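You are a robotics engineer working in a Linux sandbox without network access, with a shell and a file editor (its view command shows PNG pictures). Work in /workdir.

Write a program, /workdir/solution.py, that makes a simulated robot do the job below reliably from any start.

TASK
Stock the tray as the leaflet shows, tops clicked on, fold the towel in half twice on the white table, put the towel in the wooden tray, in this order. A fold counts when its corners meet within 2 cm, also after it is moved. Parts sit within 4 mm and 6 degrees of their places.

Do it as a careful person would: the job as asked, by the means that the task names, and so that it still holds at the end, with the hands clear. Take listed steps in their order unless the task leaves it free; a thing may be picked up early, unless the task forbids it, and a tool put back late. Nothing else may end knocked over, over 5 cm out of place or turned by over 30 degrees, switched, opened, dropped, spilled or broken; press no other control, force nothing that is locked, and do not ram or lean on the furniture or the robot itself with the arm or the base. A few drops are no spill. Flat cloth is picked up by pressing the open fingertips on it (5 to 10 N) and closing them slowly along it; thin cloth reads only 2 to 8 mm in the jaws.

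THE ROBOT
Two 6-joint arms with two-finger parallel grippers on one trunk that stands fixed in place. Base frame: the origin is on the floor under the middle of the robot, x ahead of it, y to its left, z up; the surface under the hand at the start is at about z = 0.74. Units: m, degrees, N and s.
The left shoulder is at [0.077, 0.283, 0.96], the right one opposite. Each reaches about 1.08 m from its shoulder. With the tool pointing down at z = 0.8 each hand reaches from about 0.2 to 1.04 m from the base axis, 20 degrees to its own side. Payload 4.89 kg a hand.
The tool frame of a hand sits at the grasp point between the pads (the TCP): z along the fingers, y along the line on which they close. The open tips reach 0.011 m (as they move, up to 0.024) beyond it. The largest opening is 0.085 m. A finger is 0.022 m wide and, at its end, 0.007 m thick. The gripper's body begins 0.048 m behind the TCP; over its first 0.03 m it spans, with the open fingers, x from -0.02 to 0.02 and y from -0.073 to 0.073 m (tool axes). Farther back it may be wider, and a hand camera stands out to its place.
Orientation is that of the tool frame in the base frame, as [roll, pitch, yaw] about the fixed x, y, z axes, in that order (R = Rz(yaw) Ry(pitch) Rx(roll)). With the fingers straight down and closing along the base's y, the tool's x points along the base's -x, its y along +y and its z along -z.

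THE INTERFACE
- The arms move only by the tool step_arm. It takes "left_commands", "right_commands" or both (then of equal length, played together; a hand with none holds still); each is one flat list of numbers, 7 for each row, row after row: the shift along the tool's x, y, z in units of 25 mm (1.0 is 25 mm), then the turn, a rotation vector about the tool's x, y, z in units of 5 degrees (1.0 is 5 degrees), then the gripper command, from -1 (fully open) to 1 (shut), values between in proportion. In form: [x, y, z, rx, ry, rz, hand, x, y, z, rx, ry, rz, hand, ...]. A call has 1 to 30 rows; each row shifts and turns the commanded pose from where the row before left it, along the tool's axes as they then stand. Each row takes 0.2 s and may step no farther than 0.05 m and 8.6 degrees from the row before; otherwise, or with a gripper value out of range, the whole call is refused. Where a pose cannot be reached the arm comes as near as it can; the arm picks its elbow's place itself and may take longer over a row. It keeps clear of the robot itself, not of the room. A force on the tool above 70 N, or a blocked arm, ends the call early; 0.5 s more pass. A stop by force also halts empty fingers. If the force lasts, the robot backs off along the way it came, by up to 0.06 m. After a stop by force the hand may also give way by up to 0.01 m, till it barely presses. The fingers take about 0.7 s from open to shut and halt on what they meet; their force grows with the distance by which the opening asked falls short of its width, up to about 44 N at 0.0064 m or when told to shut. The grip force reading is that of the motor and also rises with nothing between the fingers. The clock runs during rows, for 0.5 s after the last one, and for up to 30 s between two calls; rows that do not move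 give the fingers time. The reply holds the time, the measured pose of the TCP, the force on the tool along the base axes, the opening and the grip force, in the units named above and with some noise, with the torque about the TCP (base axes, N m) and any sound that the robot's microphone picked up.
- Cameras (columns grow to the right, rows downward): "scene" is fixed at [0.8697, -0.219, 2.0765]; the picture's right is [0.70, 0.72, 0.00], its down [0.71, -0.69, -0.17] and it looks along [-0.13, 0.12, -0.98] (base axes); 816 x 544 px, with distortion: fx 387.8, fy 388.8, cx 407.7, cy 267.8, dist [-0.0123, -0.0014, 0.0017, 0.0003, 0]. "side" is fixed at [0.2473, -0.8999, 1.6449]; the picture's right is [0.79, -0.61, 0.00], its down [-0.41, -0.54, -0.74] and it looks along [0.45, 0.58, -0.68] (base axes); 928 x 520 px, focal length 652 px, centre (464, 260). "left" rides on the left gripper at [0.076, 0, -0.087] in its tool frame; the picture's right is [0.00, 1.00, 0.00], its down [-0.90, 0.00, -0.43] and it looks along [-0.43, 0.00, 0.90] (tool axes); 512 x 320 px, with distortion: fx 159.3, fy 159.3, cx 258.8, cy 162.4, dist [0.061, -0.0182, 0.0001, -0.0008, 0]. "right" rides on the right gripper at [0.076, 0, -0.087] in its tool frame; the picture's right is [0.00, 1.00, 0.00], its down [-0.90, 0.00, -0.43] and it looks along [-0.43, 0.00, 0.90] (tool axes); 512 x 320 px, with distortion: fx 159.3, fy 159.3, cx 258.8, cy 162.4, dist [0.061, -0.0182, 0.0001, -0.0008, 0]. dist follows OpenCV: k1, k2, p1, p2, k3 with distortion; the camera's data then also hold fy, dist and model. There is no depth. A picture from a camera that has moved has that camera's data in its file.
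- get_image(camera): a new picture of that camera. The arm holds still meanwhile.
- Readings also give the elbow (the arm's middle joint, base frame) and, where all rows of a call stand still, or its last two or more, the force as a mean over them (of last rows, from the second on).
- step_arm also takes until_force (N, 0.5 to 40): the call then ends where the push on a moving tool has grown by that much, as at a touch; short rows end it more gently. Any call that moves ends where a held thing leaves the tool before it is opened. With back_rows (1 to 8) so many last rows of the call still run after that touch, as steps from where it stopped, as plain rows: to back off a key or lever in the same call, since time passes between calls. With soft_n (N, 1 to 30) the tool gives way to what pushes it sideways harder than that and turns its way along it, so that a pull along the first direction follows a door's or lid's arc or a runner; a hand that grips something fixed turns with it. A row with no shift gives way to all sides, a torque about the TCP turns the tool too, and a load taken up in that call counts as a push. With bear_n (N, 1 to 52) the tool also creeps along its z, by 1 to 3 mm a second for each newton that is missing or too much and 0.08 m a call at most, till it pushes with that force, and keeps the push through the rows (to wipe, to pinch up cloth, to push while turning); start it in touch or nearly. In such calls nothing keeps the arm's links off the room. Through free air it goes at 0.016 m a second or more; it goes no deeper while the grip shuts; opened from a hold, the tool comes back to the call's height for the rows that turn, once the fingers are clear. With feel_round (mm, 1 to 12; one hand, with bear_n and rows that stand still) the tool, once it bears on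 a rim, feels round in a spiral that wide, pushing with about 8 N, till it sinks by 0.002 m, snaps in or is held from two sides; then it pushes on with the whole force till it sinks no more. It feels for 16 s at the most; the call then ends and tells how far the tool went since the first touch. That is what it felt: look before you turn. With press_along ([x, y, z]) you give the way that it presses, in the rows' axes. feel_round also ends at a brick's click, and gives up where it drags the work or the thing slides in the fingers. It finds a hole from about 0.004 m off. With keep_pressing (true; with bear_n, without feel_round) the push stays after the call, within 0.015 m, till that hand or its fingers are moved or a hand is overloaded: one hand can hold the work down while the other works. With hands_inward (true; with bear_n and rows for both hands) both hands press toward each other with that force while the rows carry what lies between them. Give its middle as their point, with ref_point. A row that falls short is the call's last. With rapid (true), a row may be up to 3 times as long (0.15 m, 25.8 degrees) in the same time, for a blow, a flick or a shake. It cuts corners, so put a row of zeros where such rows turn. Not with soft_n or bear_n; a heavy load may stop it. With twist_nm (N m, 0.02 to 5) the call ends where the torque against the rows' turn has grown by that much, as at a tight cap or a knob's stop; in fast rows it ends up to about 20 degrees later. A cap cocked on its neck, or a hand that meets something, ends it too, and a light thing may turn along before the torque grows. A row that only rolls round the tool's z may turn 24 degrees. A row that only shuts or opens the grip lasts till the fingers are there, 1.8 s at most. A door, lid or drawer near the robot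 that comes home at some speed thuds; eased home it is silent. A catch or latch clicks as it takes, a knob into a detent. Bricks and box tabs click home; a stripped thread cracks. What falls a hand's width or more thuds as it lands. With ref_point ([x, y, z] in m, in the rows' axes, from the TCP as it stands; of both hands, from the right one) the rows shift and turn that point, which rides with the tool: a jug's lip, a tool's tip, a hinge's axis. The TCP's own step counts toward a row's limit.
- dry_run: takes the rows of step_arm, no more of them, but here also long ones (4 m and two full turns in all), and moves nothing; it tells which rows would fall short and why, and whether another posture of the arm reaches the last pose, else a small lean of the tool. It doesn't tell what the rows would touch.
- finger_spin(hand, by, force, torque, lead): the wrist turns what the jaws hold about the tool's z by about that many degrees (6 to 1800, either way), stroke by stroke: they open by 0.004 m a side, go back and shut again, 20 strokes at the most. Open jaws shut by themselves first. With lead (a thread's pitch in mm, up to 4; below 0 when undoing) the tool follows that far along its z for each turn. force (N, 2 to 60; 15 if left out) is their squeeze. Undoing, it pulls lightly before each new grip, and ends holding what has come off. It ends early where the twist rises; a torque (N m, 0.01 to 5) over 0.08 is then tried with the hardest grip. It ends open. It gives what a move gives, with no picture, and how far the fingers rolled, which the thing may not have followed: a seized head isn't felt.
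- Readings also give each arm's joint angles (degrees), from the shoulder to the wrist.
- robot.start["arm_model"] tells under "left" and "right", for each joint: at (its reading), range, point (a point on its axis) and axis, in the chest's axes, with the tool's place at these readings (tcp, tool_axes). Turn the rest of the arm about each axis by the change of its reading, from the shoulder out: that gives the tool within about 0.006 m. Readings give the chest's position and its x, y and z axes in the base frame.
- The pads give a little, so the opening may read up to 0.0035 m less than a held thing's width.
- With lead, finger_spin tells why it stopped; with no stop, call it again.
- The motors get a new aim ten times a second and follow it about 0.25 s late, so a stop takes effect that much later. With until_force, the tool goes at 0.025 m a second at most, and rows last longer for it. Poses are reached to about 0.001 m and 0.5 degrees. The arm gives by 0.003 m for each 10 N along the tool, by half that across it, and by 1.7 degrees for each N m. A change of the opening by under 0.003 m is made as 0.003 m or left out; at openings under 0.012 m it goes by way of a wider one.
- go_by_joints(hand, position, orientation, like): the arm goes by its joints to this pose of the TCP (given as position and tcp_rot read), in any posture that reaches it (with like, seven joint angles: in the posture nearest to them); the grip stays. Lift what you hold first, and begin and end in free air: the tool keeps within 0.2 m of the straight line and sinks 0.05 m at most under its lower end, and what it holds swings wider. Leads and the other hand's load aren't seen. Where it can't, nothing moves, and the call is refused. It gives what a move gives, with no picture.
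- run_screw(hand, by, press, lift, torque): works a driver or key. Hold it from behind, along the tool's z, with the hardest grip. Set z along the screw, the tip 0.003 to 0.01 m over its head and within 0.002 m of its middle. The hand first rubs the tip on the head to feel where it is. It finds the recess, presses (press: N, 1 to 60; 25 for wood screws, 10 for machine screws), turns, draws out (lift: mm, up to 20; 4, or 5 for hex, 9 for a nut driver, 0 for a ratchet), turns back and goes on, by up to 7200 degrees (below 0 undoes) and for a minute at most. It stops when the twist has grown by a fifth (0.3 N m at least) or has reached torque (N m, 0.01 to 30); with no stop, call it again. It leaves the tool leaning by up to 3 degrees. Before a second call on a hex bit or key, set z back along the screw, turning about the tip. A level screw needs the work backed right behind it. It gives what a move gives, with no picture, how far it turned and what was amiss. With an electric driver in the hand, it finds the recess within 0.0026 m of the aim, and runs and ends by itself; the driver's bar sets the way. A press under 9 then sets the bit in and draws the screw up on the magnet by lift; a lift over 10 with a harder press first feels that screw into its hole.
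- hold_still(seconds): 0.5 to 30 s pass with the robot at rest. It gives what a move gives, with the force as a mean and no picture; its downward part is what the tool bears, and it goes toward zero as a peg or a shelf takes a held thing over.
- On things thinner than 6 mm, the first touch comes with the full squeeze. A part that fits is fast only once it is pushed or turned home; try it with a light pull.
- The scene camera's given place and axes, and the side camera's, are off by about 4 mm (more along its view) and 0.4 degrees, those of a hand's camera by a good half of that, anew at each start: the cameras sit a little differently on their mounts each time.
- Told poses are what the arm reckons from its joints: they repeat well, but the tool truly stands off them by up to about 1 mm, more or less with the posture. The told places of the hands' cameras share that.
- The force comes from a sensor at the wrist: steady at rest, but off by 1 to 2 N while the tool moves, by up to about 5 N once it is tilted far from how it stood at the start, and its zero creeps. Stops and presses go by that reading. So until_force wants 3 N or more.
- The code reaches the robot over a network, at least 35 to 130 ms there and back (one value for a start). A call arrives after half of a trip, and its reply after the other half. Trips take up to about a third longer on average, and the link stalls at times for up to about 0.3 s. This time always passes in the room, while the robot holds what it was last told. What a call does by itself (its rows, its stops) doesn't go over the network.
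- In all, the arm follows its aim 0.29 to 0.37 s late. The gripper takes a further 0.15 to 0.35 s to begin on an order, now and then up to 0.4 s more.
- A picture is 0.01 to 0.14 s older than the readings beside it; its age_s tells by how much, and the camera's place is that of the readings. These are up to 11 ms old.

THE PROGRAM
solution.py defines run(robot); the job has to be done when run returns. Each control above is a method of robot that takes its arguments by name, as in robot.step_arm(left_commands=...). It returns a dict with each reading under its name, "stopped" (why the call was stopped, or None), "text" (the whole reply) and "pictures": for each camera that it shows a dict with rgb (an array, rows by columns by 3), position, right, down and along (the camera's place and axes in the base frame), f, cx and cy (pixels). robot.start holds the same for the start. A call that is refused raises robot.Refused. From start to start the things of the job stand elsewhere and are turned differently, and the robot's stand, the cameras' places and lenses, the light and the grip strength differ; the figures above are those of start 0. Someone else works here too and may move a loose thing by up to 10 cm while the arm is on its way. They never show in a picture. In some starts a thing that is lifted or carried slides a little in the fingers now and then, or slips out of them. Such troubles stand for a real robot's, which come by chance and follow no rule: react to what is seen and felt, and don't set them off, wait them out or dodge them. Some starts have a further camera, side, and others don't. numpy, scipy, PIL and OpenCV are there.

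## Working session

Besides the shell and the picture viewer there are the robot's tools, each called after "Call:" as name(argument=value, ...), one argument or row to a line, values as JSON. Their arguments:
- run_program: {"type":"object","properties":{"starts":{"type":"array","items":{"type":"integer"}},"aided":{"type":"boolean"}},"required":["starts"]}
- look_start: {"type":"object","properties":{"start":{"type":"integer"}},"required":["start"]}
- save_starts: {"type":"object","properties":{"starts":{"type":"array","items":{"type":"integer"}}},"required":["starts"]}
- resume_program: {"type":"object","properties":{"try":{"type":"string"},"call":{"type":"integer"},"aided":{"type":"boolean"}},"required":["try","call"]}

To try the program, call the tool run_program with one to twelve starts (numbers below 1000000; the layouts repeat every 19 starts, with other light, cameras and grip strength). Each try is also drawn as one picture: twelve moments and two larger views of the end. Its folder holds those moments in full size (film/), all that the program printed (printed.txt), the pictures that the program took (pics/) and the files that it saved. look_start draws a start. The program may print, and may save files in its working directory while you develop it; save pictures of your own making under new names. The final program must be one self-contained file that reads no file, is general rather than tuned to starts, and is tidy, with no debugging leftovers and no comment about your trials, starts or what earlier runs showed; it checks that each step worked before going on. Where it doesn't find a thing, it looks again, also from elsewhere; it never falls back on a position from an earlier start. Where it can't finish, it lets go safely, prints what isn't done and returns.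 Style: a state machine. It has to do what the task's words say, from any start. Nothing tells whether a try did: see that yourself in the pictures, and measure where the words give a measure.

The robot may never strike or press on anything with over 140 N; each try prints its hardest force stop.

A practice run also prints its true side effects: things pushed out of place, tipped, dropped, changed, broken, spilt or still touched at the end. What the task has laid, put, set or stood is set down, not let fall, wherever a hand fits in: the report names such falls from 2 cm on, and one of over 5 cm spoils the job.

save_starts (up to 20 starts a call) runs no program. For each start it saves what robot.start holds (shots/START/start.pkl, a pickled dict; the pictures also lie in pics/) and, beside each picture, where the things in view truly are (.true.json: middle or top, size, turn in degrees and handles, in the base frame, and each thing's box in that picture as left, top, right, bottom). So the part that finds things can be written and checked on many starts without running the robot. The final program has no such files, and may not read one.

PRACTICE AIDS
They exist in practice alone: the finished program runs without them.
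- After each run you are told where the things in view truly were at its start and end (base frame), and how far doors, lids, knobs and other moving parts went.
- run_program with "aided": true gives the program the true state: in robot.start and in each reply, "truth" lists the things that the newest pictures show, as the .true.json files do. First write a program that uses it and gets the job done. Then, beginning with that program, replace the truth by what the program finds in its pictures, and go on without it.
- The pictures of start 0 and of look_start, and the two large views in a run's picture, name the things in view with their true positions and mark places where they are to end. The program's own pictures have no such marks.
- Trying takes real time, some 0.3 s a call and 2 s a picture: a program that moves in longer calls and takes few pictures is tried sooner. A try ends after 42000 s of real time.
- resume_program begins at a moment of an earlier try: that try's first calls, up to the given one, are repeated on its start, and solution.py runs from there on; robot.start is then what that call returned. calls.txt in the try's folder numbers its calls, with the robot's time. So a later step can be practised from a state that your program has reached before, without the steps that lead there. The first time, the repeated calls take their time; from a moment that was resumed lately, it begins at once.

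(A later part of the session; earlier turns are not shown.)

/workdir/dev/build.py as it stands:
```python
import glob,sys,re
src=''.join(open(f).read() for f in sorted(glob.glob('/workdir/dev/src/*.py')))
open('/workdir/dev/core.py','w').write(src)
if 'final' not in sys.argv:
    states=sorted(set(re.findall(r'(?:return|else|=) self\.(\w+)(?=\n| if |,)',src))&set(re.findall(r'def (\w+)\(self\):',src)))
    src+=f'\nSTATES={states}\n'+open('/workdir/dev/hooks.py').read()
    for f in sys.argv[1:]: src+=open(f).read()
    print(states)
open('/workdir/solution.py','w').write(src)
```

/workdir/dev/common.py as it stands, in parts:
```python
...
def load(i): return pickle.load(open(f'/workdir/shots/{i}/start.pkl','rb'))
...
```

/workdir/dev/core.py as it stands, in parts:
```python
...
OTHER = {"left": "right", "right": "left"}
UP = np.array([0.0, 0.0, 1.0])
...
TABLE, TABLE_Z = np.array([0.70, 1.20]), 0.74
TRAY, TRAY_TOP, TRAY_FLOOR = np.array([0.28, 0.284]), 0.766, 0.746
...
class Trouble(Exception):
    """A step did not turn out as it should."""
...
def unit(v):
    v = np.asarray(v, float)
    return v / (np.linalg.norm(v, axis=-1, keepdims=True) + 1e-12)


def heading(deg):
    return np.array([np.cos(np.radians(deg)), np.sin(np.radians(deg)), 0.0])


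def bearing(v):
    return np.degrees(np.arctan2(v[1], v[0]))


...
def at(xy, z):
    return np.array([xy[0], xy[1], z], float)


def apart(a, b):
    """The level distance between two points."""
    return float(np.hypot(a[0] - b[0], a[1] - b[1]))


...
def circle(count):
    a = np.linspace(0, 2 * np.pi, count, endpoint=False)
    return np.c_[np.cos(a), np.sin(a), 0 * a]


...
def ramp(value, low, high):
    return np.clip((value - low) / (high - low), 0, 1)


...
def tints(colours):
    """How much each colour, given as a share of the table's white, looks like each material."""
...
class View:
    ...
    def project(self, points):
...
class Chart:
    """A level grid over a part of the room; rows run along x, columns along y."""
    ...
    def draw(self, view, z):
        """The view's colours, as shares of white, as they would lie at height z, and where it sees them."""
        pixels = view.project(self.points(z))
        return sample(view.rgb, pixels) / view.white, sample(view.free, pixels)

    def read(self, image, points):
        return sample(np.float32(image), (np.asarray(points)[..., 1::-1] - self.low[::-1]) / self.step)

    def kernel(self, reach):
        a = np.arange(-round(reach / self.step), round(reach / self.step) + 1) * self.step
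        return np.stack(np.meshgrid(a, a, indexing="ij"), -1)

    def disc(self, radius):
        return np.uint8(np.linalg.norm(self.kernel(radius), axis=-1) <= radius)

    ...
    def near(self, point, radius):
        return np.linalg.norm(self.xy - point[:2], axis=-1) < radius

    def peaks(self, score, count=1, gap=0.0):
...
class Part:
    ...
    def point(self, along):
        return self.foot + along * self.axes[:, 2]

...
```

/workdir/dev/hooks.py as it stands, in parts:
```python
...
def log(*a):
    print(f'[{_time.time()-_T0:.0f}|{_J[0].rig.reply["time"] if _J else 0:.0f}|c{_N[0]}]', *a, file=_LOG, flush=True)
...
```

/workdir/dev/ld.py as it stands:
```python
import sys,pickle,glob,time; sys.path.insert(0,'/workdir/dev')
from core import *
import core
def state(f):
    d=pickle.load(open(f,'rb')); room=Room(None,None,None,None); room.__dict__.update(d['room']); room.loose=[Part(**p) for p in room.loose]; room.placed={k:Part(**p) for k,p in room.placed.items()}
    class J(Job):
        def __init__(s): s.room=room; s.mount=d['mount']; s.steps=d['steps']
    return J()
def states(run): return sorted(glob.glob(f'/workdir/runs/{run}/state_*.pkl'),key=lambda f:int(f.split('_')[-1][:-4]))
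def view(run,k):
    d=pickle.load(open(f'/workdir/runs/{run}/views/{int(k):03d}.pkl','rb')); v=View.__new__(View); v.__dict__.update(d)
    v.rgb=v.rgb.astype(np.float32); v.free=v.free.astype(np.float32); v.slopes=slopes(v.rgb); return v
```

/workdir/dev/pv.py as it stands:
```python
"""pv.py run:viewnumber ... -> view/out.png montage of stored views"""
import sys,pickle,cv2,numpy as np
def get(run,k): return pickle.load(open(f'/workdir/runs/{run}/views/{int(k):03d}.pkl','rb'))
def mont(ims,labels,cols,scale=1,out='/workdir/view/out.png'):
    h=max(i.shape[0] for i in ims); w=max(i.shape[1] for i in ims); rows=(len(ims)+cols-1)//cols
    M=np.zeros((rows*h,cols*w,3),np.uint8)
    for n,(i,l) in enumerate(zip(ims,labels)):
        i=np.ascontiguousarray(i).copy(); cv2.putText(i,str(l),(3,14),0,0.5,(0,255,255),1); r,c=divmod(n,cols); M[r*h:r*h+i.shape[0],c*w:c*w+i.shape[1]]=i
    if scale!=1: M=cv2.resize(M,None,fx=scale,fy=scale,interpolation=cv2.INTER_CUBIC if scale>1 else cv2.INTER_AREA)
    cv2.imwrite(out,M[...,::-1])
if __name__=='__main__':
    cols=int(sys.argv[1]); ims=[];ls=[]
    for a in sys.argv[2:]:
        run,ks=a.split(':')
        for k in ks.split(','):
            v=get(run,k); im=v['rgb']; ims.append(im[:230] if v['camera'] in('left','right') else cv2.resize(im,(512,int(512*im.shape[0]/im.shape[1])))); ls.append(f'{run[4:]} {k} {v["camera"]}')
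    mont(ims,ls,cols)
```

View /workdir/view/out.png

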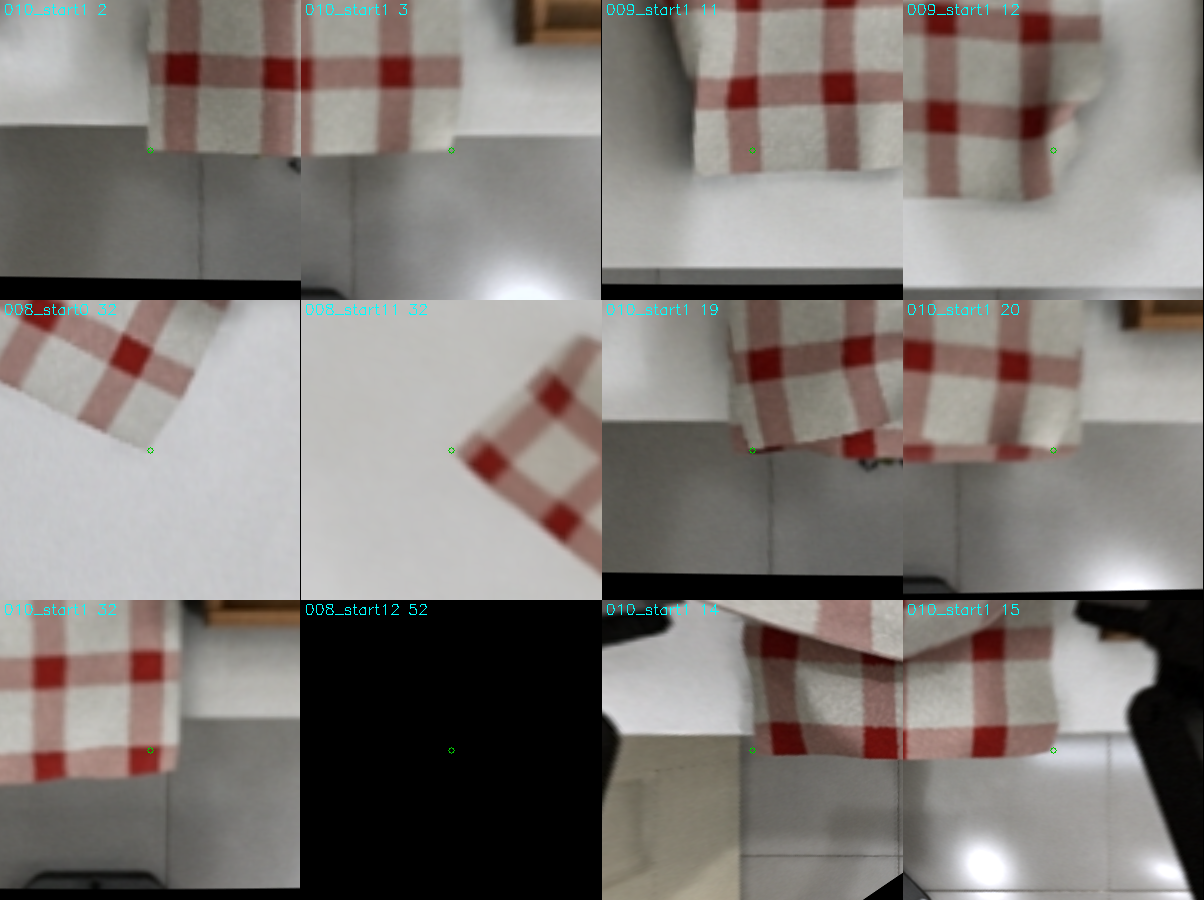

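```bash
cd /workdir && cat > dev/src/g_cloth.py <<'E'


# ---------------------------------------------------------------- seeing the towel

LONG, SHORT, CHECK = 0.44, 0.293, 0.0493
LONG_MARGINS, SHORT_MARGINS = (0.0075, 0.039), (0.015, 0.0305)     # from an edge to the first stripe along it
PATTERNS = [(a, b)[::order] for a in LONG_MARGINS for b in SHORT_MARGINS for order in (1, -1)]


def redness(colours):
    """0 off the towel's stripes, about 0.5 on them and 1 where they cross."""
    excess = (colours[..., 0] - colours[..., 1]) / (colours[..., :2].sum(-1) + 0.03)
    return np.float32(tints(colours)["towel"] * np.interp(excess, [0.04, 0.15, 0.55], [0, 0.5, 1]))


def largest(mask, link):
    """The largest patch of a mask, its pieces linked over the kernel link."""
    count, labels, stats, _ = cv2.connectedComponentsWithStats(cv2.dilate(np.uint8(mask), link))
    return mask & (labels == 1 + stats[1:, cv2.CC_STAT_AREA].argmax()) if count > 1 else mask


@dataclass
class Corner:
    point: np.ndarray
    outward: float      # the bearing in which it points
    pattern: tuple      # the margins at the edge to the right and to the left of that bearing
    misfit: float


class Cloth:
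    """The towel as a view sees it lying round a point."""

    def __init__(self, view, point, reach=0.16):
        self.chart, self.z = Chart(point - reach, point + reach, 0.001), point[2]
        colours, self.seen = self.chart.draw(view, self.z)
        self.red = redness(colours) * self.seen
        stripes = cv2.morphologyEx(np.uint8(self.red > 0.22), cv2.MORPH_OPEN, self.chart.disc(0.002))
        self.points = self.chart.xy[largest(stripes > 0, self.chart.disc(0.004))]
        if len(self.points) * self.chart.step ** 2 < 0.001:
            raise Trouble("the towel is not where it should be")

    def extreme(self, outward):
        """The red point that stands out farthest toward this bearing."""
        return at(self.points[np.argsort(self.points @ heading(outward)[:2])[-12:]].mean(0), self.z)

    def corner(self, outward, near, reach, patterns=PATTERNS, border=0.018):
        """The corner within reach of a point that fits the stripes best; border: the width that is to be bare round it."""
        chart, found = Chart(near - reach - 0.1, near + reach + 0.1, self.chart.step), []
        red, seen = (self.chart.read(image, chart.xy) for image in (self.red, self.seen))
        for angle in outward + np.arange(-20, 21, 4):
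            inside = chart.kernel(0.095) @ -np.array([heading(angle - 45)[:2], heading(angle + 45)[:2]]).T
            patch = np.float32(((inside > -border) & (inside < 0.066)).all(-1))
            shown = cv2.filter2D(red ** 2 + 0.1 * (1 - seen), -1, patch)
            for pattern in patterns:
                stripes = ramp(np.abs((inside - pattern + CHECK / 2) % CHECK - CHECK / 2), 0.01, 0.006).mean(-1)
                model = np.float32(stripes * ramp(inside.min(-1), -0.002, 0.002) * patch)
                misfit = 1 + (shown - 2 * cv2.filter2D(red, -1, model)) / np.sum(model ** 2)
                level, xy = chart.peaks(np.where(chart.near(near, reach), -misfit, -9))[0]
                found.append(Corner(at(xy, self.z), angle, pattern, -level))
        return min(found, key=lambda corner: corner.misfit)


def lowest_end(views, top):
    """The middle of the lowest 3 cm of stripes on the cloth that hangs from top, at the height where they end."""
    ends = []
    for view in views:
        red = cv2.morphologyEx(np.uint8((redness(view.rgb / view.white) > 0.25) * view.free), cv2.MORPH_OPEN, np.ones((2, 2)))
        pixels = np.argwhere(red)[:, ::-1]
        rays, ahead = view.rays(pixels) if len(pixels) else np.zeros((0, 3)), at(top - view.position, 0)
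        points = view.position + rays * (ahead @ ahead / np.maximum(rays @ ahead, 1e-6))[:, None]
        column = (np.linalg.norm((points - top)[:, :2], axis=1) < 0.13) & (points[:, 2] > TABLE_Z + 0.06)
        red[:] = 0
        red[pixels[column, 1], pixels[column, 0]] = 1
        kept = largest(red > 0, np.ones((7, 7)))[pixels[:, 1], pixels[:, 0]]
        if np.count_nonzero(kept) > 150:
            ends.append((view.position, rays[kept]))
    if len(ends) < 2:
        return None
    tip = top
    for _ in range(3):
        rows, lows = [], []
        for eye, rays in ends:
            ahead = at(tip - eye, 0)
            points = eye + rays * (ahead @ ahead / (rays @ ahead))[:, None]
            lows.append(np.sort(points[:, 2])[4])
            end = points[points[:, 2] < lows[-1] + 0.03]
            across = unit(np.cross(UP, (end.min(0) + end.max(0)) / 2 - eye))
            rows.append([*across[:2], across @ eye])
        rows = np.vstack([rows, 0.03 * np.c_[np.eye(2), top[:2]]])
        tip = at(np.linalg.lstsq(rows[:, :2], rows[:, 2], rcond=None)[0], np.median(lows))
    return tip
E
python dev/build.py >/dev/null; cat > dev/t_corner.py <<'E'
import sys; sys.path.insert(0,'/workdir/dev')
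from ld import *
def test(run,k,i,outward,z=.742,**o):
    v=view(run,k); t=[t for t in (v.truth or []) if t['name']=='towel']; c=np.array(t[0]['own_corners'])
    t0=time.time(); cl=Cloth(v,at(c[i]+[.01,.01,0],z)); e=cl.extreme(outward)
    r=cl.corner(outward,e if not o else c[i],.04 if not o else .024,**o)
    print(run,k,i,'extreme',np.round((e-c[i])*1000).astype(int)[:2],'err',np.round((r.point-c[i])*1000).astype(int),'ang',r.outward,r.pattern,'misfit %.3f'%r.misfit,'t %.1f'%(time.time()-t0))
if __name__=='__main__':
    for a in [('010_start1',2,2,135),('010_start1',3,1,225),('008_start1',33,2,135),('008_start1',34,1,225),('009_start1',11,2,135),('009_start1',12,1,225),('008_start0',32,1,200),('008_start11',32,3,90),('010_start1',14,3,135),('010_start1',15,0,225),('009_start1',11,3,45),('009_start1',12,0,-45),('010_start1',2,3,45),('010_start1',3,0,-45)]: test(*a)
    test('010_start1',19,2,135,.745,patterns=[(.015,.039)],border=0); test('010_start1',20,1,225,.745,patterns=[(.039,.0305)],border=0);test('010_start1',32,3,225,.75,patterns=[(.0075,.015)],border=0)
E
python dev/t_corner.py; grep -h -A0 -E "tip |air |view .* (left|right)$" runs/008_start0/log.txt | head -50 | cut -c1-150
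```

```text
010_start1 2 2 extreme [  1 -10] err [3 2 0] ang 131 (0.015, 0.039) misfit 0.052 t 1.0
010_start1 3 1 extreme [ 2 24] err [-1 -3  2] ang 225 (0.039, 0.0305) misfit 0.093 t 1.1
008_start1 33 2 extreme [ 0 -9] err [ 0  2 -1] ang 131 (0.015, 0.039) misfit 0.068 t 1.1
008_start1 34 1 extreme [ 1 25] err [-5 63  1] ang 225 (0.039, 0.015) misfit 0.128 t 1.1
009_start1 11 2 extreme [-8  7] err [ -8 -29   1] ang 135 (0.015, 0.039) misfit 0.097 t 1.1
009_start1 12 1 extreme [-21   4] err [-24  -7   1] ang 225 (0.039, 0.015) misfit 0.111 t 1.1
008_start0 32 1 extreme [13 24] err [ 5 16  1] ang 196 (0.039, 0.015) misfit 0.134 t 1.1
008_start11 32 3 extreme [-3 -6] err [-4 -2  1] ang 94 (0.015, 0.0075) misfit 0.090 t 1.0
010_start1 14 3 extreme [ 0 -4] err [-4  1  1] ang 135 (0.015, 0.0075) misfit 0.153 t 1.0
010_start1 15 0 extreme [2 3] err [-5  1  4] ang 225 (0.0075, 0.0305) misfit 0.101 t 1.1
009_start1 11 3 extreme [  3 -21] err [-34  -6   1] ang 53 (0.0305, 0.0075) misfit 0.206 t 1.0
009_start1 12 0 extreme [-2  5] err [-28  25  -4] ang -49 (0.0075, 0.0305) misfit 0.228 t 1.1
010_start1 2 3 extreme [44 -4] err [  5   3 -16] ang 37 (0.015, 0.0075) misfit 0.331 t 1.1
010_start1 3 0 extreme [14  5] err [-25  -2  -7] ang -41 (0.039, 0.015) misfit 0.226 t 1.0
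010_start1 19 2 extreme [2 7] err [2 2 1] ang 143 (0.015, 0.039) misfit 0.064 t 0.2
010_start1 20 1 extreme [-3 11] err [ 1 -7  3] ang 221 (0.039, 0.0305) misfit 0.119 t 0.2
010_start1 32 3 extreme [1 7] err [-5  0 15] ang 225 (0.0075, 0.015) misfit 0.136 t 0.2
[15|7|c5]     view 3 left
[15|7|c6]     view 4 right
--
[19|9|c8]     view 5 left
[19|9|c9]     view 6 right
--
[24|12|c11]     view 7 left
[25|12|c12]     view 8 right
--
[33|17|c14]     view 9 left
[33|17|c15]     view 10 right
--
[38|21|c17]     view 11 left
--
[42|23|c19]     view 12 left
--
[47|25|c21]     view 13 left
--
[278|126|c65]     view 15 left
[278|126|c66]     view 16 right
--
[511|152|c73]     view 17 right
--
[535|154|c75]     view 18 right
--
[555|156|c77]     view 19 right
--
[555|156|c77]   tip [-46.0, -104.5, -48.0] top [699.8, 77.8, 1387.3] length 251.3
--
[575|158|c79]     view 20 right
--
[598|160|c81]     view 21 right
--
[618|162|c83]     view 22 right
--
[618|162|c83]   tip [6.6, -21.9, 0.0] top [699.8, 77.8, 1387.3] length 251.3
--
[643|164|c85]     view 23 right
--
[687|168|c88]     view 24 right
--
[687|168|c88]   air right 1.7 corner in tool [17.7, -0.6, 20.1]
--
[795|181|c93]     view 25 left
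--
[807|183|c95]     view 26 left
--
[817|185|c97]     view 27 left
--
[817|185|c97]   tip [-4.8, 11.4, 6.0] top [699.8, 81.1, 1390.8] length 492.8
```

```bash
cd /workdir && python - <<'E'
s=open('dev/src/g_cloth.py').read()
a=s.index('@dataclass\nclass Corner'); b=s.index('def lowest_end')
s=s[:a]+'''@dataclass
class Corner:
    point: np.ndarray
    pattern: tuple      # the margins at the edges to the right and to the left of the way in which it points
    flaw: float         # the area (mm2) on which the stripes are not as on a flat corner

    @property
    def neat(self):
        return self.flaw < 70


class Cloth:
    """The towel as a view sees it lying round a point."""

    def __init__(self, view, point, reach=0.2):
        self.chart, self.z = Chart(point - reach, point + reach, 0.001), point[2]
        colours, self.seen = self.chart.draw(view, self.z)
        self.red = redness(colours) * self.seen
        stripes = largest(cv2.morphologyEx(np.uint8(self.red > 0.22), cv2.MORPH_OPEN, self.chart.disc(0.002)) > 0, self.chart.disc(0.004))
        _, _, stats, middles = cv2.connectedComponentsWithStats(np.uint8(stripes & (self.red > 0.72)))
        self.crossings = self.chart.low + middles[1:][stats[1:, cv2.CC_STAT_AREA] > 70, ::-1] * self.chart.step
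        self.points = self.chart.xy[stripes]
        if len(self.crossings) < 3:
            raise Trouble("the towel is not where it should be")

    def extreme(self, outward):
        """The red point that stands out farthest toward this bearing."""
        return at(self.points[np.argsort(self.points @ heading(outward)[:2])[-12:]].mean(0), self.z)

    def crossing(self, near):
        return self.crossings[np.linalg.norm(self.crossings - near, axis=1).argmin()]

    def fit(self, crossing, outward, pattern, border):
        """The corner of this pattern beyond a crossing. border: the width that is to be bare round it."""
        ways = np.array([heading(outward + a)[:2] for a in (-45, 45)])
        steps = np.array([crossing - self.crossing(crossing - CHECK * way) for way in ways]) / CHECK
        if np.linalg.norm(steps - ways, axis=1).max() > 0.5:
            return Corner(self.extreme(outward), pattern, np.inf)
        point = crossing + pattern @ unit(steps)
        inside = np.stack(np.meshgrid(*[np.arange(-border, a + CHECK + 0.008, 0.001) for a in pattern]), -1)
        off = np.abs((inside - pattern + CHECK / 2) % CHECK - CHECK / 2).min(-1)
        places = crossing + (pattern - inside) @ steps
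        red, seen = self.chart.read(self.red, places) > 0.25, self.chart.read(self.seen, places) > 0.5
        wrong = np.where(red, (off > 0.0115) | (inside.min(-1) < -0.003), (off < 0.005) & (inside.min(-1) > 0.003) & seen)
        return Corner(at(point, self.z), pattern, np.count_nonzero(wrong))

    def corner(self, outward):
        """The corner of a single layer that points toward this bearing."""
        crossing = self.crossings[(self.crossings @ heading(outward)[:2]).argmax()]
        best = min((self.fit(crossing, outward, pattern, 0.02) for pattern in PATTERNS), key=lambda corner: corner.flaw)
        return best if best.neat else Corner(self.extreme(outward), best.pattern, best.flaw)

    def uppermost(self, outward, near, pattern):
        """The corner of the uppermost layer, which has this pattern and lies near that point."""
        return self.fit(self.crossing(near[:2] - pattern @ np.array([heading(outward + a)[:2] for a in (-45, 45)])), outward, pattern, 0.0)


'''+s[b:]
open('dev/src/g_cloth.py','w').write(s)
s=open('dev/t_corner.py').read()
s=s.replace("r=cl.corner(outward,e if not o else c[i],.04 if not o else .024,**o)","r=cl.uppermost(outward,c[i],o['patterns'][0]) if o else cl.corner(outward)").replace("'ang',r.outward,r.pattern,'misfit %.3f'%r.misfit","r.pattern,'flaw',r.flaw")
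open('dev/t_corner.py','w').write(s)
E
python dev/build.py >/dev/null; python dev/t_corner.py
cat > dev/t_tip.py <<'E'
import sys,re; sys.path.insert(0,'/workdir/dev')
from ld import *
for run in sorted(glob.glob('/workdir/runs/008_start*')):
    run=run.split('/')[-1]; ks=[]; L=open(f'/workdir/runs/{run}/log.txt').read().split('\n')
    for l in L:
        m=re.search(r'view (\d+) (left|right)',l)
        if m: ks.append(int(m.group(1)))
        m=re.search(r'tip (.*) top \[(.*)\] length',l)
        if m:
            vs=[view(run,k) for k in ks[-3:]]; top=np.array(eval(m.group(2)))/1000
            t=[t for v in vs for t in (v.truth or []) if t['name']=='towel']; c=np.array(t[-1]['own_corners']); true=c[c[:,2].argmin()]
            t0=time.time(); tip=lowest_end(vs,top); R=vs[-1].poses[vs[-1].camera][1]; f=unit(at(R[:,2],0)); B=np.array([f,np.cross(UP,f),UP])
            print(run,ks[-3:],'old',m.group(1),'new(depth,lat,up)',None if tip is None else np.round(B@(tip-true)*1000).astype(int),'len %.0f'%((top-true)[2]*1000),'cam dz %.0f'%((true-vs[-1].poses[vs[-1].camera][0])[2]*1000),'t %.1f'%(time.time()-t0))
        m=re.search(r'air (.*)',l)
        if m: print('      ',m.group(0))
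E
python dev/t_tip.py
```

```text
010_start1 2 2 extreme [  1 -10] err [ 2 -1  0] (0.015, 0.039) flaw 1 t 0.1
010_start1 3 1 extreme [ 2 24] err [ 1 -4  2] (0.039, 0.0305) flaw 0 t 0.1
008_start1 33 2 extreme [ 0 -9] err [ 1  1 -1] (0.015, 0.039) flaw 9 t 0.1
008_start1 34 1 extreme [ 1 25] err [-1 -4  1] (0.039, 0.0305) flaw 32 t 0.1
009_start1 11 2 extreme [-8  7] err [-8  7  1] (0.0305, 0.039) flaw 376 t 0.1
009_start1 12 1 extreme [-21   4] err [-21   4   1] (0.039, 0.015) flaw 167 t 0.1
008_start0 32 1 extreme [13 24] err [13 24  1] (0.039, 0.0305) flaw 101 t 0.1
008_start11 32 3 extreme [-3 -6] err [-2 -1  1] (0.015, 0.0075) flaw 6 t 0.1
010_start1 14 3 extreme [ 0 -4] err [ 0 -4  1] (0.015, 0.0075) flaw 151 t 0.1
010_start1 15 0 extreme [2 3] err [2 3 4] (0.0075, 0.0305) flaw 252 t 0.1
009_start1 11 3 extreme [  3 -21] err [  3 -21   1] (0.0075, 0.015) flaw 491 t 0.1
009_start1 12 0 extreme [-2  5] err [-2  5 -4] (0.015, 0.0075) flaw 333 t 0.1
010_start1 2 3 extreme [44 -4] err [ 44  -4 -16] (0.0075, 0.015) flaw inf t 0.0
010_start1 3 0 extreme [14  5] err [14  5 -7] (0.0075, 0.015) flaw inf t 0.0
010_start1 19 2 extreme [2 7] err [1 7 1] (0.015, 0.039) flaw 108 t 0.0
010_start1 20 1 extreme [-3 11] err [ -1 -10   3] (0.039, 0.0305) flaw 94 t 0.0
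010_start1 32 3 extreme [1 7] err [-1  1 15] (0.0075, 0.015) flaw 50 t 0.0
008_start0 [17, 18, 19] old [-46.0, -104.5, -48.0] new(depth,lat,up) [-17 -38 -14] len 251 cam dz 64 t 0.1
008_start0 [20, 21, 22] old [6.6, -21.9, 0.0] new(depth,lat,up) [-13 -38   3] len 251 cam dz -45 t 0.1
       air right 1.7 corner in tool [17.7, -0.6, 20.1]
008_start0 [25, 26, 27] old [-4.8, 11.4, 6.0] new(depth,lat,up) [-23  13   8] len 493 cam dz -68 t 0.1
       air left 2.0 corner in tool [12.0, -2.4, 49.5]
008_start1 [17, 18, 19] old [-40.4, -9.9, 0.0] new(depth,lat,up) [20 19 15] len 322 cam dz -7 t 0.1
       air right 2.0 corner in tool [18.3, -1.1, 10.2]
008_start1 [22, 23, 24] old [-15.9, 9.5, 11.0] new(depth,lat,up) [-20  10  13] len 458 cam dz -32 t 0.1
       air left 1.6 corner in tool [9.1, -20.6, 69.0]
008_start11 [17, 18, 19] old [-107.3, -41.0, -44.0] new(depth,lat,up) [ 3 22  4] len 262 cam dz 53 t 0.1
008_start11 [20, 21, 22] old [-0.5, 35.0, 8.0] new(depth,lat,up) [57 33 12] len 262 cam dz -45 t 0.1
       air right 1.9 corner in tool [13.3, 0.1, 24.7]
008_start11 [25, 26, 27] old [-13.4, 10.2, 20.0] new(depth,lat,up) [-16   6  12] len 499 cam dz -74 t 0.1
       air left 1.9 corner in tool [13.2, -0.1, 30.9]
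008_start12 [19, 20, 21] old [-83.1, -66.6, -19.0] new(depth,lat,up) [-66 -15 -13] len 232 cam dz 84 t 0.1
008_start12 [22, 23, 24] old [-27.3, -27.5, 9.0] new(depth,lat,up) [-94 -16   9] len 232 cam dz -44 t 0.1
       air right 7.1 corner in tool [1.0, -2.1, 15.1]
008_start12 [27, 28, 29] old [-14.3, 73.1, -29.0] new(depth,lat,up) [35 58 17] len 341 cam dz 84 t 0.1
008_start12 [30, 31, 32] old [-11.0, 41.6, 15.0] new(depth,lat,up) [19 46 28] len 341 cam dz -44 t 0.1
       air left 2.3 corner in tool [14.3, 0.3, 16.3]
008_start12 [35, 36, 37] old [-22.1, -14.8, 16.0] new(depth,lat,up) [-64  24   9] len 426 cam dz -2 t 0.1
       air right 0.0 corner in tool [-7.2, -16.0, 56.7]
008_start12 [40, 41, 42] old [5.2, 5.4, 25.0] new(depth,lat,up) [-86  47  39] len 427 cam dz -46 t 0.1
       air right 2.1 corner in tool [-1.7, -1.2, 51.2]
008_start12 [45, 46, 47] old [-1.9, -14.5, 8.0] new(depth,lat,up) [-11 -30   9] len 481 cam dz -55 t 0.1
       air left 2.1 corner in tool [29.5, 2.1, 5.3]
008_start4 [17, 18, 19] old [-120.9, -43.9, 1.0] new(depth,lat,up) [15 23 24] len 324 cam dz -9 t 0.1
       air right 0.0 corner in tool [11.9, -5.1, 28.7]
008_start4 [22, 23, 24] old [-32.0, 12.7, 9.0] new(depth,lat,up) [-17  28  11] len 324 cam dz -45 t 0.1
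       air right 0.0 corner in tool [10.9, -4.1, 29.2]
008_start4 [27, 28, 29] old [-37.2, 6.6, 10.0] new(depth,lat,up) [ 4 25 15] len 324 cam dz -45 t 0.1
       air right 0.0 corner in tool [9.3, -14.4, 31.1]
008_start4 [32, 33, 34] old [-22.2, 13.5, 10.0] new(depth,lat,up) [25 24 17] len 324 cam dz -45 t 0.1
       air right 0.0 corner in tool [12.5, 3.6, 25.7]
008_start4 [37, 38, 39] old [-43.7, 8.2, 10.0] new(depth,lat,up) [15 31 15] len 324 cam dz -45 t 0.1
       air right 0.0 corner in tool [12.3, 0.4, 26.6]
008_start4 [42, 43, 44] old [-34.1, 11.8, 11.0] new(depth,lat,up) [-6 33 14] len 326 cam dz -45 t 0.1
       air right 0.0 corner in tool [12.0, 3.5, 24.5]
008_start4 [47, 48, 49] old [-39.4, 8.8, 11.0] new(depth,lat,up) [-9 34 14] len 326 cam dz -45 t 0.1
       air right 0.0 corner in tool [11.0, -1.0, 26.7]
```

```bash
cd /workdir && cat > /tmp/v3.py <<'E'
import sys; sys.path.insert(0,'/workdir/dev')
from ld import *
import pv
ims=[];ls=[]
for run,ks in [('008_start0',(20,21,22,23)),('008_start0',(25,26,27,28)),('008_start1',(22,23,24,25)),('008_start11',(20,21,22,23)),('008_start12',(35,36,37,38)),('008_start4',(22,23,24,25))]:
  for k in ks:
    v=view(run,k); im=np.ascontiguousarray(v.rgb.astype(np.uint8)); t=[t for t in (v.truth or []) if t['name']=='towel']
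    if t:
        for i,p in enumerate(v.project(np.array(t[0]['own_corners']))): cv2.circle(im,tuple(int(x) for x in p),3,(0,255,0),1)
    ims.append(im[:240,70:450]); ls.append(f'{run[4:]} {k}')
pv.mont(ims,ls,4)
E
python /tmp/v3.py
```

```text
(no output)
```

View /workdir/view/out.png

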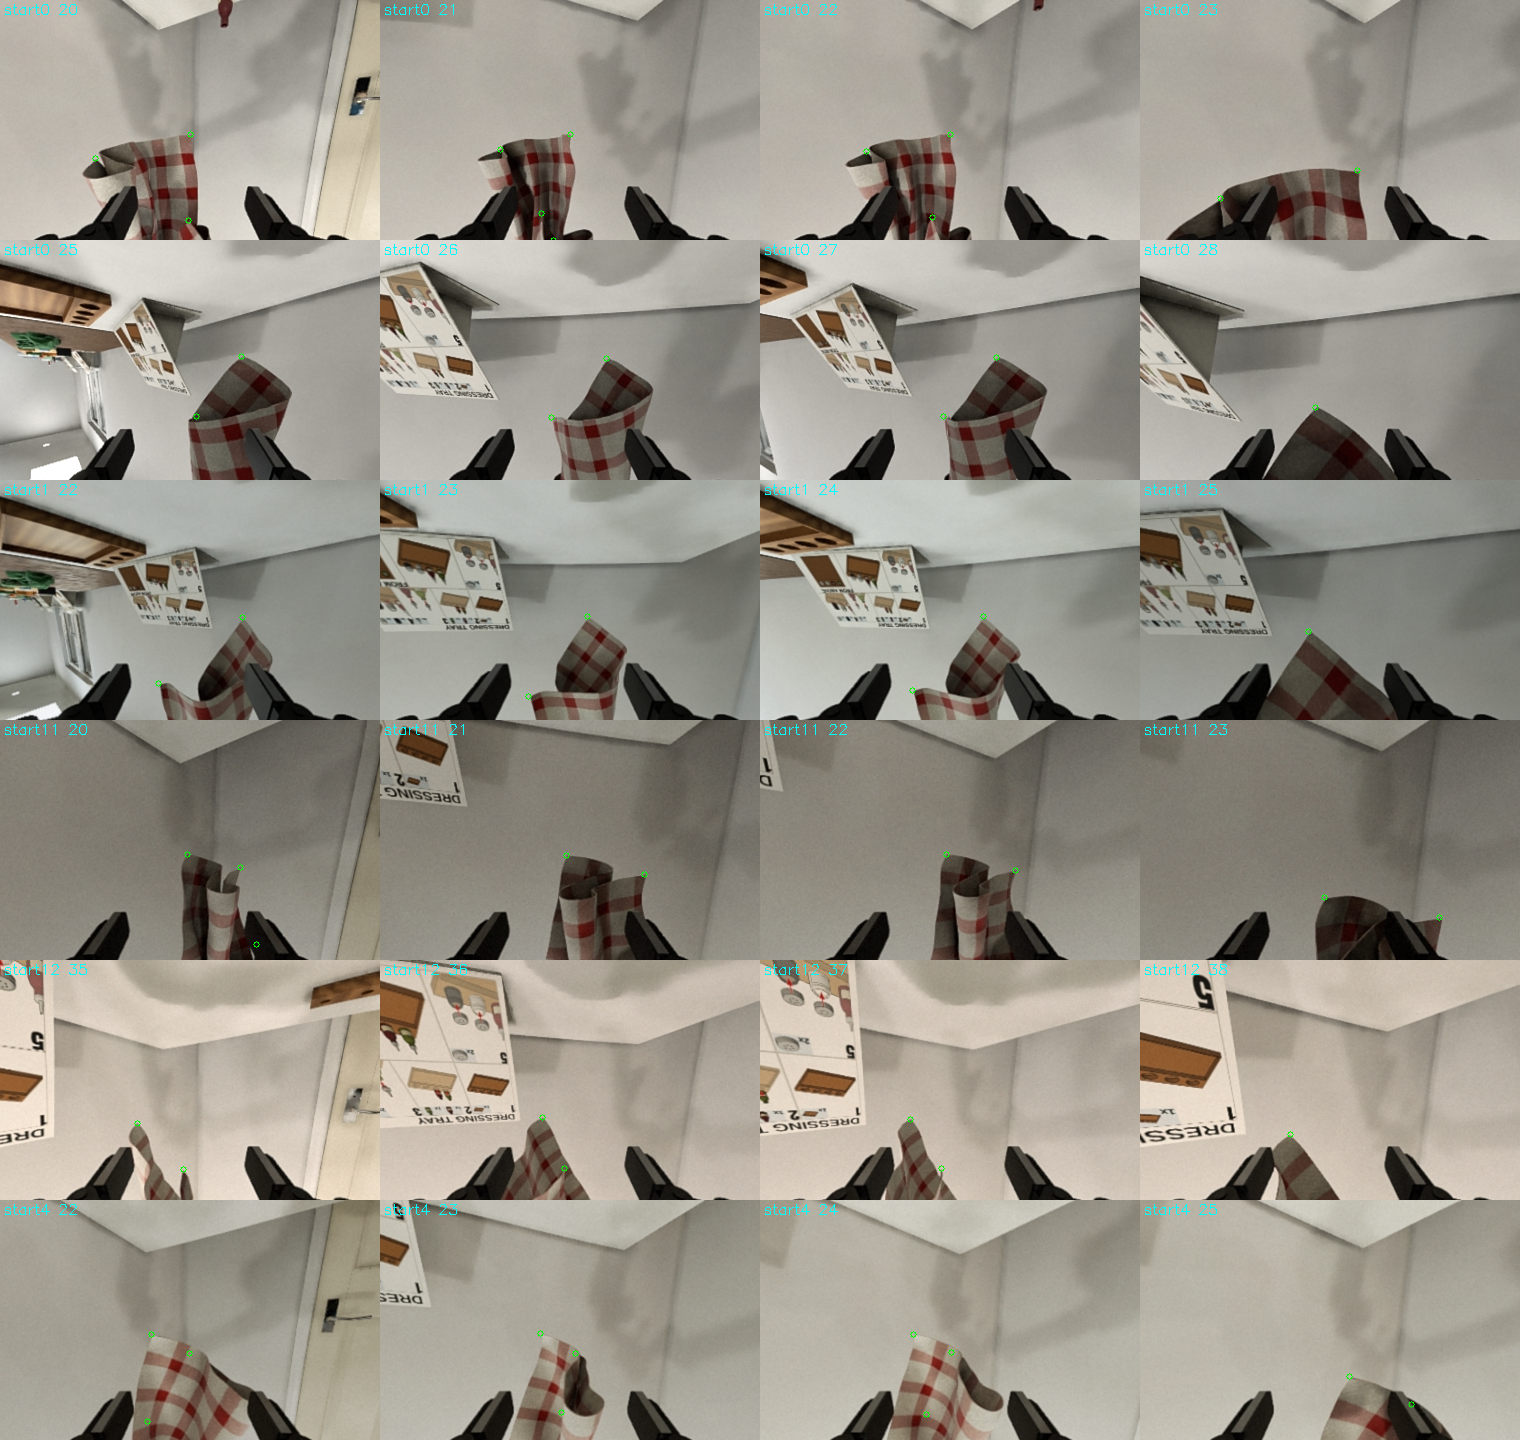

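```bash
cd /workdir && python - <<'E'
s=open('dev/src/g_cloth.py').read()
b=s.index('def lowest_end')
s=s[:b]+'''def hanging(view, top):
    """The rays to the stripes of the cloth that hangs from top, and where they pass its plumb line; None if it is not seen."""
    red = cv2.morphologyEx(np.uint8((redness(view.rgb / view.white) > 0.25) * view.free), cv2.MORPH_OPEN, np.ones((2, 2)))
    rays, ahead = view.rays(np.indices(red.shape).T.swapaxes(0, 1)[..., ::-1].astype(float)), at(top - view.position, 0)
    points = view.position + rays * (ahead @ ahead / np.maximum(rays @ ahead, 1e-6))[..., None]
    cloth = largest((red > 0) & (np.linalg.norm((points - top)[..., :2], axis=-1) < 0.13) & (points[..., 2] > TRAY_TOP + 0.12), np.ones((7, 7)))
    return points[cloth] if np.count_nonzero(cloth) > 100 else None


def lowest_end(views, top):
    """Where the stripes of the cloth that hangs from top end, and how wide each view sees it just above."""
    rows, ends, widths = list(0.05 * np.c_[np.eye(2), top[:2]]), [], []
    for view in views:
        points = hanging(view, top)
        if points is None:
            return None, []
        end = points[np.argsort(points[:, 2])[:15]].mean(0)
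        across = unit(np.cross(UP, end - view.position))
        rows.append([*across[:2], across @ end])
        ends.append(end)
        widths.append(np.ptp(points[points[:, 2] < end[2] + 0.03] @ across))
    xy = np.linalg.lstsq(np.array(rows)[:, :2], np.array(rows)[:, 2], rcond=None)[0]
    heights = [v.position[2] + (end - v.position)[2] * apart(xy, v.position) / apart(end, v.position) for v, end in zip(views, ends)]
    return at(xy, np.median(heights)), widths
'''
open('dev/src/g_cloth.py','w').write(s)
s=open('dev/t_tip.py').read()
s=s.replace("tip=lowest_end(vs,top)","tip,w=lowest_end(vs,top)").replace("'t %.1f'%(time.time()-t0))","np.round(np.array(w)*1000),'t %.1f'%(time.time()-t0))")
open('dev/t_tip.py','w').write(s)
import pickle,numpy as np
d=pickle.load(open('shots/0/start.pkl','rb'))
for h in ('left','right'):
    m=d['arm_model'][h]
    print(h,[(j['at'],j['range']) for j in (m['joints'] if 'joints' in m else m)] if isinstance(m,list) or 'joints' in m else m)
E
python dev/build.py >/dev/null; python dev/t_tip.py | grep -v air | cut -c1-140; python - <<'E'
import sys; sys.path.insert(0,'/workdir/dev')
import json
for i in range(19):
    T={t['name']+str('top' in t):t for t in json.load(open(f'/workdir/shots/{i}/pics/000_scene.true.json'))['things']}
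    c=T['white tableTrue']['top']; l=T['leafletFalse']; h=T.get('pourer holderFalse',{'centre':[0,0],'yaw':0})
    print(i,c[:2],'leaflet',round(l['centre'][0]-c[0],3),round(l['centre'][1]-c[1],3),l['yaw'],'holder',round(h['centre'][0]-c[0],3),round(h['centre'][1]-c[1],3),h['yaw'])
E
```

```text
left {'at': [-7.21, 12.04, 0.0, 88.57, 100.62, 90.05, -7.21], 'range': [[-170.0, 170.0], [-95.0, 112.0], [0.0, 0.0], [2.0, 164.0], [-66.0, 273.0], [-170.0, 170.0], [-175.0, 175.0]], 'point': [[0.06, 0.42, 0.0], [0.0773, 0.2831, 0.0], [0.0773, 0.2831, 0.0], [0.1488, 0.4242, 0.4157], [0.5311, 0.4726, 0.3435], [0.547, 0.3466, 0.3435], [0.6462, 0.3592, 0.2435]], 'axis': [[0.0, 0.0, -1.0], [-0.1255, 0.9921, 0.0], [0.0, 0.0, 0.0], [-0.1255, 0.9921, 0.0], [0.1255, -0.9921, 0.0], [0.9921, 0.1255, 0.0001], [0.0, -0.0009, 1.0]], 'slides': [False, False, False, False, False, False, False], 'tcp': [0.6462, 0.3593, 0.1015], 'tool_axes': [[-1.0, -0.0001, 0.0], [-0.0001, 1.0, 0.0009], [0.0, 0.0009, -1.0]]}
right {'at': [8.96, 13.07, 0.0, 83.85, 96.91, 89.99, 8.91], 'range': [[-170.0, 170.0], [-95.0, 112.0], [0.0, 0.0], [2.0, 164.0], [-66.0, 273.0], [-170.0, 170.0], [-175.0, 175.0]], 'point': [[0.06, -0.42, 0.0], [0.0385, -0.2837, 0.0], [0.0385, -0.2837, 0.0], [0.1539, -0.3981, 0.414], [0.5383, -0.3375, 0.3667], [0.5185, -0.2121, 0.3667], [0.6172, -0.1965, 0.2667]], 'axis': [[0.0, 0.0, 1.0], [-0.1557, 0.9878, 0.0], [0.0, 0.0, 0.0], [-0.1557, 0.9878, 0.0], [0.1557, -0.9878, 0.0], [-0.9878, -0.1557, 0.0002], [-0.0003, 0.0001, -1.0]], 'slides': [False, False, False, False, False, False, False], 'tcp': [0.6172, -0.1965, 0.1246], 'tool_axes': [[-1.0, -0.0008, 0.0003], [-0.0008, 1.0, 0.0001], [-0.0003, 0.0001, -1.0]]}
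008_start0 [17, 18, 19] old [-46.0, -104.5, -48.0] new(depth,lat,up) [ 19 -38   4] len 251 cam dz 64 [75. 84. 66.] t 0.2
008_start0 [20, 21, 22] old [6.6, -21.9, 0.0] new(depth,lat,up) [-2 -6  4] len 251 cam dz -45 [77. 91. 83.] t 0.2
008_start0 [25, 26, 27] old [-4.8, 11.4, 6.0] new(depth,lat,up) [-13  -4   9] len 493 cam dz -68 [55. 52. 53.] t 0.2
008_start1 [17, 18, 19] old [-40.4, -9.9, 0.0] new(depth,lat,up) [ 5  4 10] len 322 cam dz -7 [47. 77. 58.] t 0.2
008_start1 [22, 23, 24] old [-15.9, 9.5, 11.0] new(depth,lat,up) [-7 -2 15] len 458 cam dz -32 [45. 63. 57.] t 0.2
008_start11 [17, 18, 19] old [-107.3, -41.0, -44.0] new(depth,lat,up) [21 29 10] len 262 cam dz 53 [51. 82. 83.] t 0.2
008_start11 [20, 21, 22] old [-0.5, 35.0, 8.0] new(depth,lat,up) [18 32 10] len 262 cam dz -45 [38. 82. 59.] t 0.2
008_start11 [25, 26, 27] old [-13.4, 10.2, 20.0] new(depth,lat,up) [-1  2 13] len 499 cam dz -74 [37. 18. 15.] t 0.2
008_start12 [19, 20, 21] old [-83.1, -66.6, -19.0] new(depth,lat,up) [-75 -13 -17] len 232 cam dz 84 [18. 18. 44.] t 0.2
008_start12 [22, 23, 24] old [-27.3, -27.5, 9.0] new(depth,lat,up) [-60 -12  12] len 232 cam dz -44 [89. 46. 39.] t 0.2
008_start12 [27, 28, 29] old [-14.3, 73.1, -29.0] new(depth,lat,up) [32 49 15] len 341 cam dz 84 [42. 66. 76.] t 0.2
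008_start12 [30, 31, 32] old [-11.0, 41.6, 15.0] new(depth,lat,up) [128  49  47] len 341 cam dz -44 [84. 73. 53.] t 0.2
008_start12 [35, 36, 37] old [-22.1, -14.8, 16.0] new(depth,lat,up) [-82  38   4] len 426 cam dz -2 [54. 39. 31.] t 0.2
008_start12 [40, 41, 42] old [5.2, 5.4, 25.0] new(depth,lat,up) [-72  42  44] len 427 cam dz -46 [44. 35. 55.] t 0.2
008_start12 [45, 46, 47] old [-1.9, -14.5, 8.0] new(depth,lat,up) [ 0 -3 10] len 481 cam dz -55 [80. 67. 59.] t 0.2
008_start4 [17, 18, 19] old [-120.9, -43.9, 1.0] new(depth,lat,up) [-10  38  16] len 324 cam dz -9 [87. 19. 45.] t 0.2
008_start4 [22, 23, 24] old [-32.0, 12.7, 9.0] new(depth,lat,up) [-10  39  12] len 324 cam dz -45 [84. 36. 48.] t 0.2
008_start4 [27, 28, 29] old [-37.2, 6.6, 10.0] new(depth,lat,up) [-20  38  13] len 324 cam dz -45 [57. 55. 49.] t 0.2
008_start4 [32, 33, 34] old [-22.2, 13.5, 10.0] new(depth,lat,up) [-5 36 14] len 324 cam dz -45 [60. 57. 69.] t 0.2
008_start4 [37, 38, 39] old [-43.7, 8.2, 10.0] new(depth,lat,up) [-16  39  13] len 324 cam dz -45 [64. 60. 72.] t 0.2
008_start4 [42, 43, 44] old [-34.1, 11.8, 11.0] new(depth,lat,up) [-9 37 14] len 326 cam dz -45 [81. 60. 73.] t 0.2
008_start4 [47, 48, 49] old [-39.4, 8.8, 11.0] new(depth,lat,up) [-8 38 14] len 326 cam dz -45 [78. 60. 72.] t 0.2
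0 [0.734, -0.07] leaflet 0.157 -0.31 -83.0 holder -0.25 0.415 -90.0Traceback (most recent call last):
  File "<stdin>", line 5, in <module>
KeyError: 'leafletFalse'
```

```bash
cd /workdir && cat > /tmp/v4.py <<'E'
import sys; sys.path.insert(0,'/workdir/dev')
from ld import *
import pv,re
ims=[];ls=[]
for run,ks in [('008_start12',(35,36,37)),('008_start12',(40,41,42)),('008_start12',(30,31,32)),('008_start4',(22,23,24))]:
  for k in ks:
    v=view(run,k); im=np.ascontiguousarray(v.rgb.astype(np.uint8)); t=[t for t in (v.truth or []) if t['name']=='towel']
    top=v.poses[OTHER[v.camera]][0]; p=hanging(v,top); px=np.round(v.project(p)).astype(int); im[px[:,1],px[:,0]]=(0,0,255)
    e=v.project(p[np.argsort(p[:,2])[:15]].mean(0)); cv2.circle(im,tuple(int(x) for x in e),5,(255,255,0),1)
    for i,p in enumerate(v.project(np.array(t[0]['own_corners']))): cv2.circle(im,tuple(int(x) for x in p),3,(0,255,0),1)
    ims.append(im[:240,70:450]); ls.append(f'{run[4:]} {k}')
pv.mont(ims,ls,3)
E
python /tmp/v4.py; python - <<'E'
import json,glob
for i in range(19):
    T={t['name']+str('top' in t):t for f in glob.glob(f'/workdir/shots/{i}/pics/*.true.json') for t in json.load(open(f))['things']}
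    c=T['white tableTrue']['top']; l=T.get('leafletFalse',{'centre':[0,0],'yaw':0}); h=T.get('pourer holderFalse',{'centre':[0,0],'yaw':0})
    print(i,c[:2],'leaflet',round(l['centre'][0]-c[0],3),round(l['centre'][1]-c[1],3),l['yaw'],'holder',round(h['centre'][0]-c[0],3),round(h['centre'][1]-c[1],3),h['yaw'])
E
```

```text
0 [0.734, -0.07] leaflet 0.157 -0.31 -83.0 holder -0.25 0.415 -90.0
1 [0.884, 0.03] leaflet -0.884 -0.03 0 holder -0.25 0.415 -90.0
2 [0.834, -0.07] leaflet 0.162 -0.111 -102.0 holder -0.25 0.415 -90.0
3 [0.784, -0.12] leaflet 0.126 -0.103 -90.0 holder -0.25 0.415 -90.0
4 [0.784, -0.02] leaflet 0.156 -0.261 -103.0 holder -0.25 0.415 -90.0
5 [0.884, 0.03] leaflet -0.884 -0.03 0 holder -0.25 0.415 -90.0
6 [0.884, -0.02] leaflet 0.123 -0.27 -84.0 holder -0.25 0.415 -90.0
7 [0.934, -0.07] leaflet -0.934 0.07 0 holder -0.25 0.415 -90.0
8 [0.734, -0.02] leaflet 0.177 -0.137 -85.0 holder -0.25 0.415 -90.0
9 [0.884, -0.07] leaflet -0.884 0.07 0 holder -0.25 0.415 -90.0
10 [0.834, -0.07] leaflet -0.834 0.07 0 holder -0.25 0.415 -90.0
11 [0.834, -0.12] leaflet -0.834 0.12 0 holder -0.25 0.415 -90.0
12 [0.784, -0.12] leaflet 0.141 -0.125 -87.0 holder -0.25 0.415 -90.0
13 [0.834, -0.07] leaflet -0.834 0.07 0 holder -0.25 0.415 -90.0
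14 [0.834, -0.12] leaflet -0.834 0.12 0 holder -0.25 0.415 -90.0
15 [0.884, -0.07] leaflet -0.884 0.07 0 holder -0.25 0.415 -90.0
16 [0.784, 0.03] leaflet -0.784 -0.03 0 holder -0.25 0.415 -90.0
17 [0.734, -0.02] leaflet 0.188 -0.191 -99.0 holder -0.25 0.415 -90.0
18 [0.884, -0.12] leaflet -0.884 0.12 0 holder -0.236 0.418 -92.0
```

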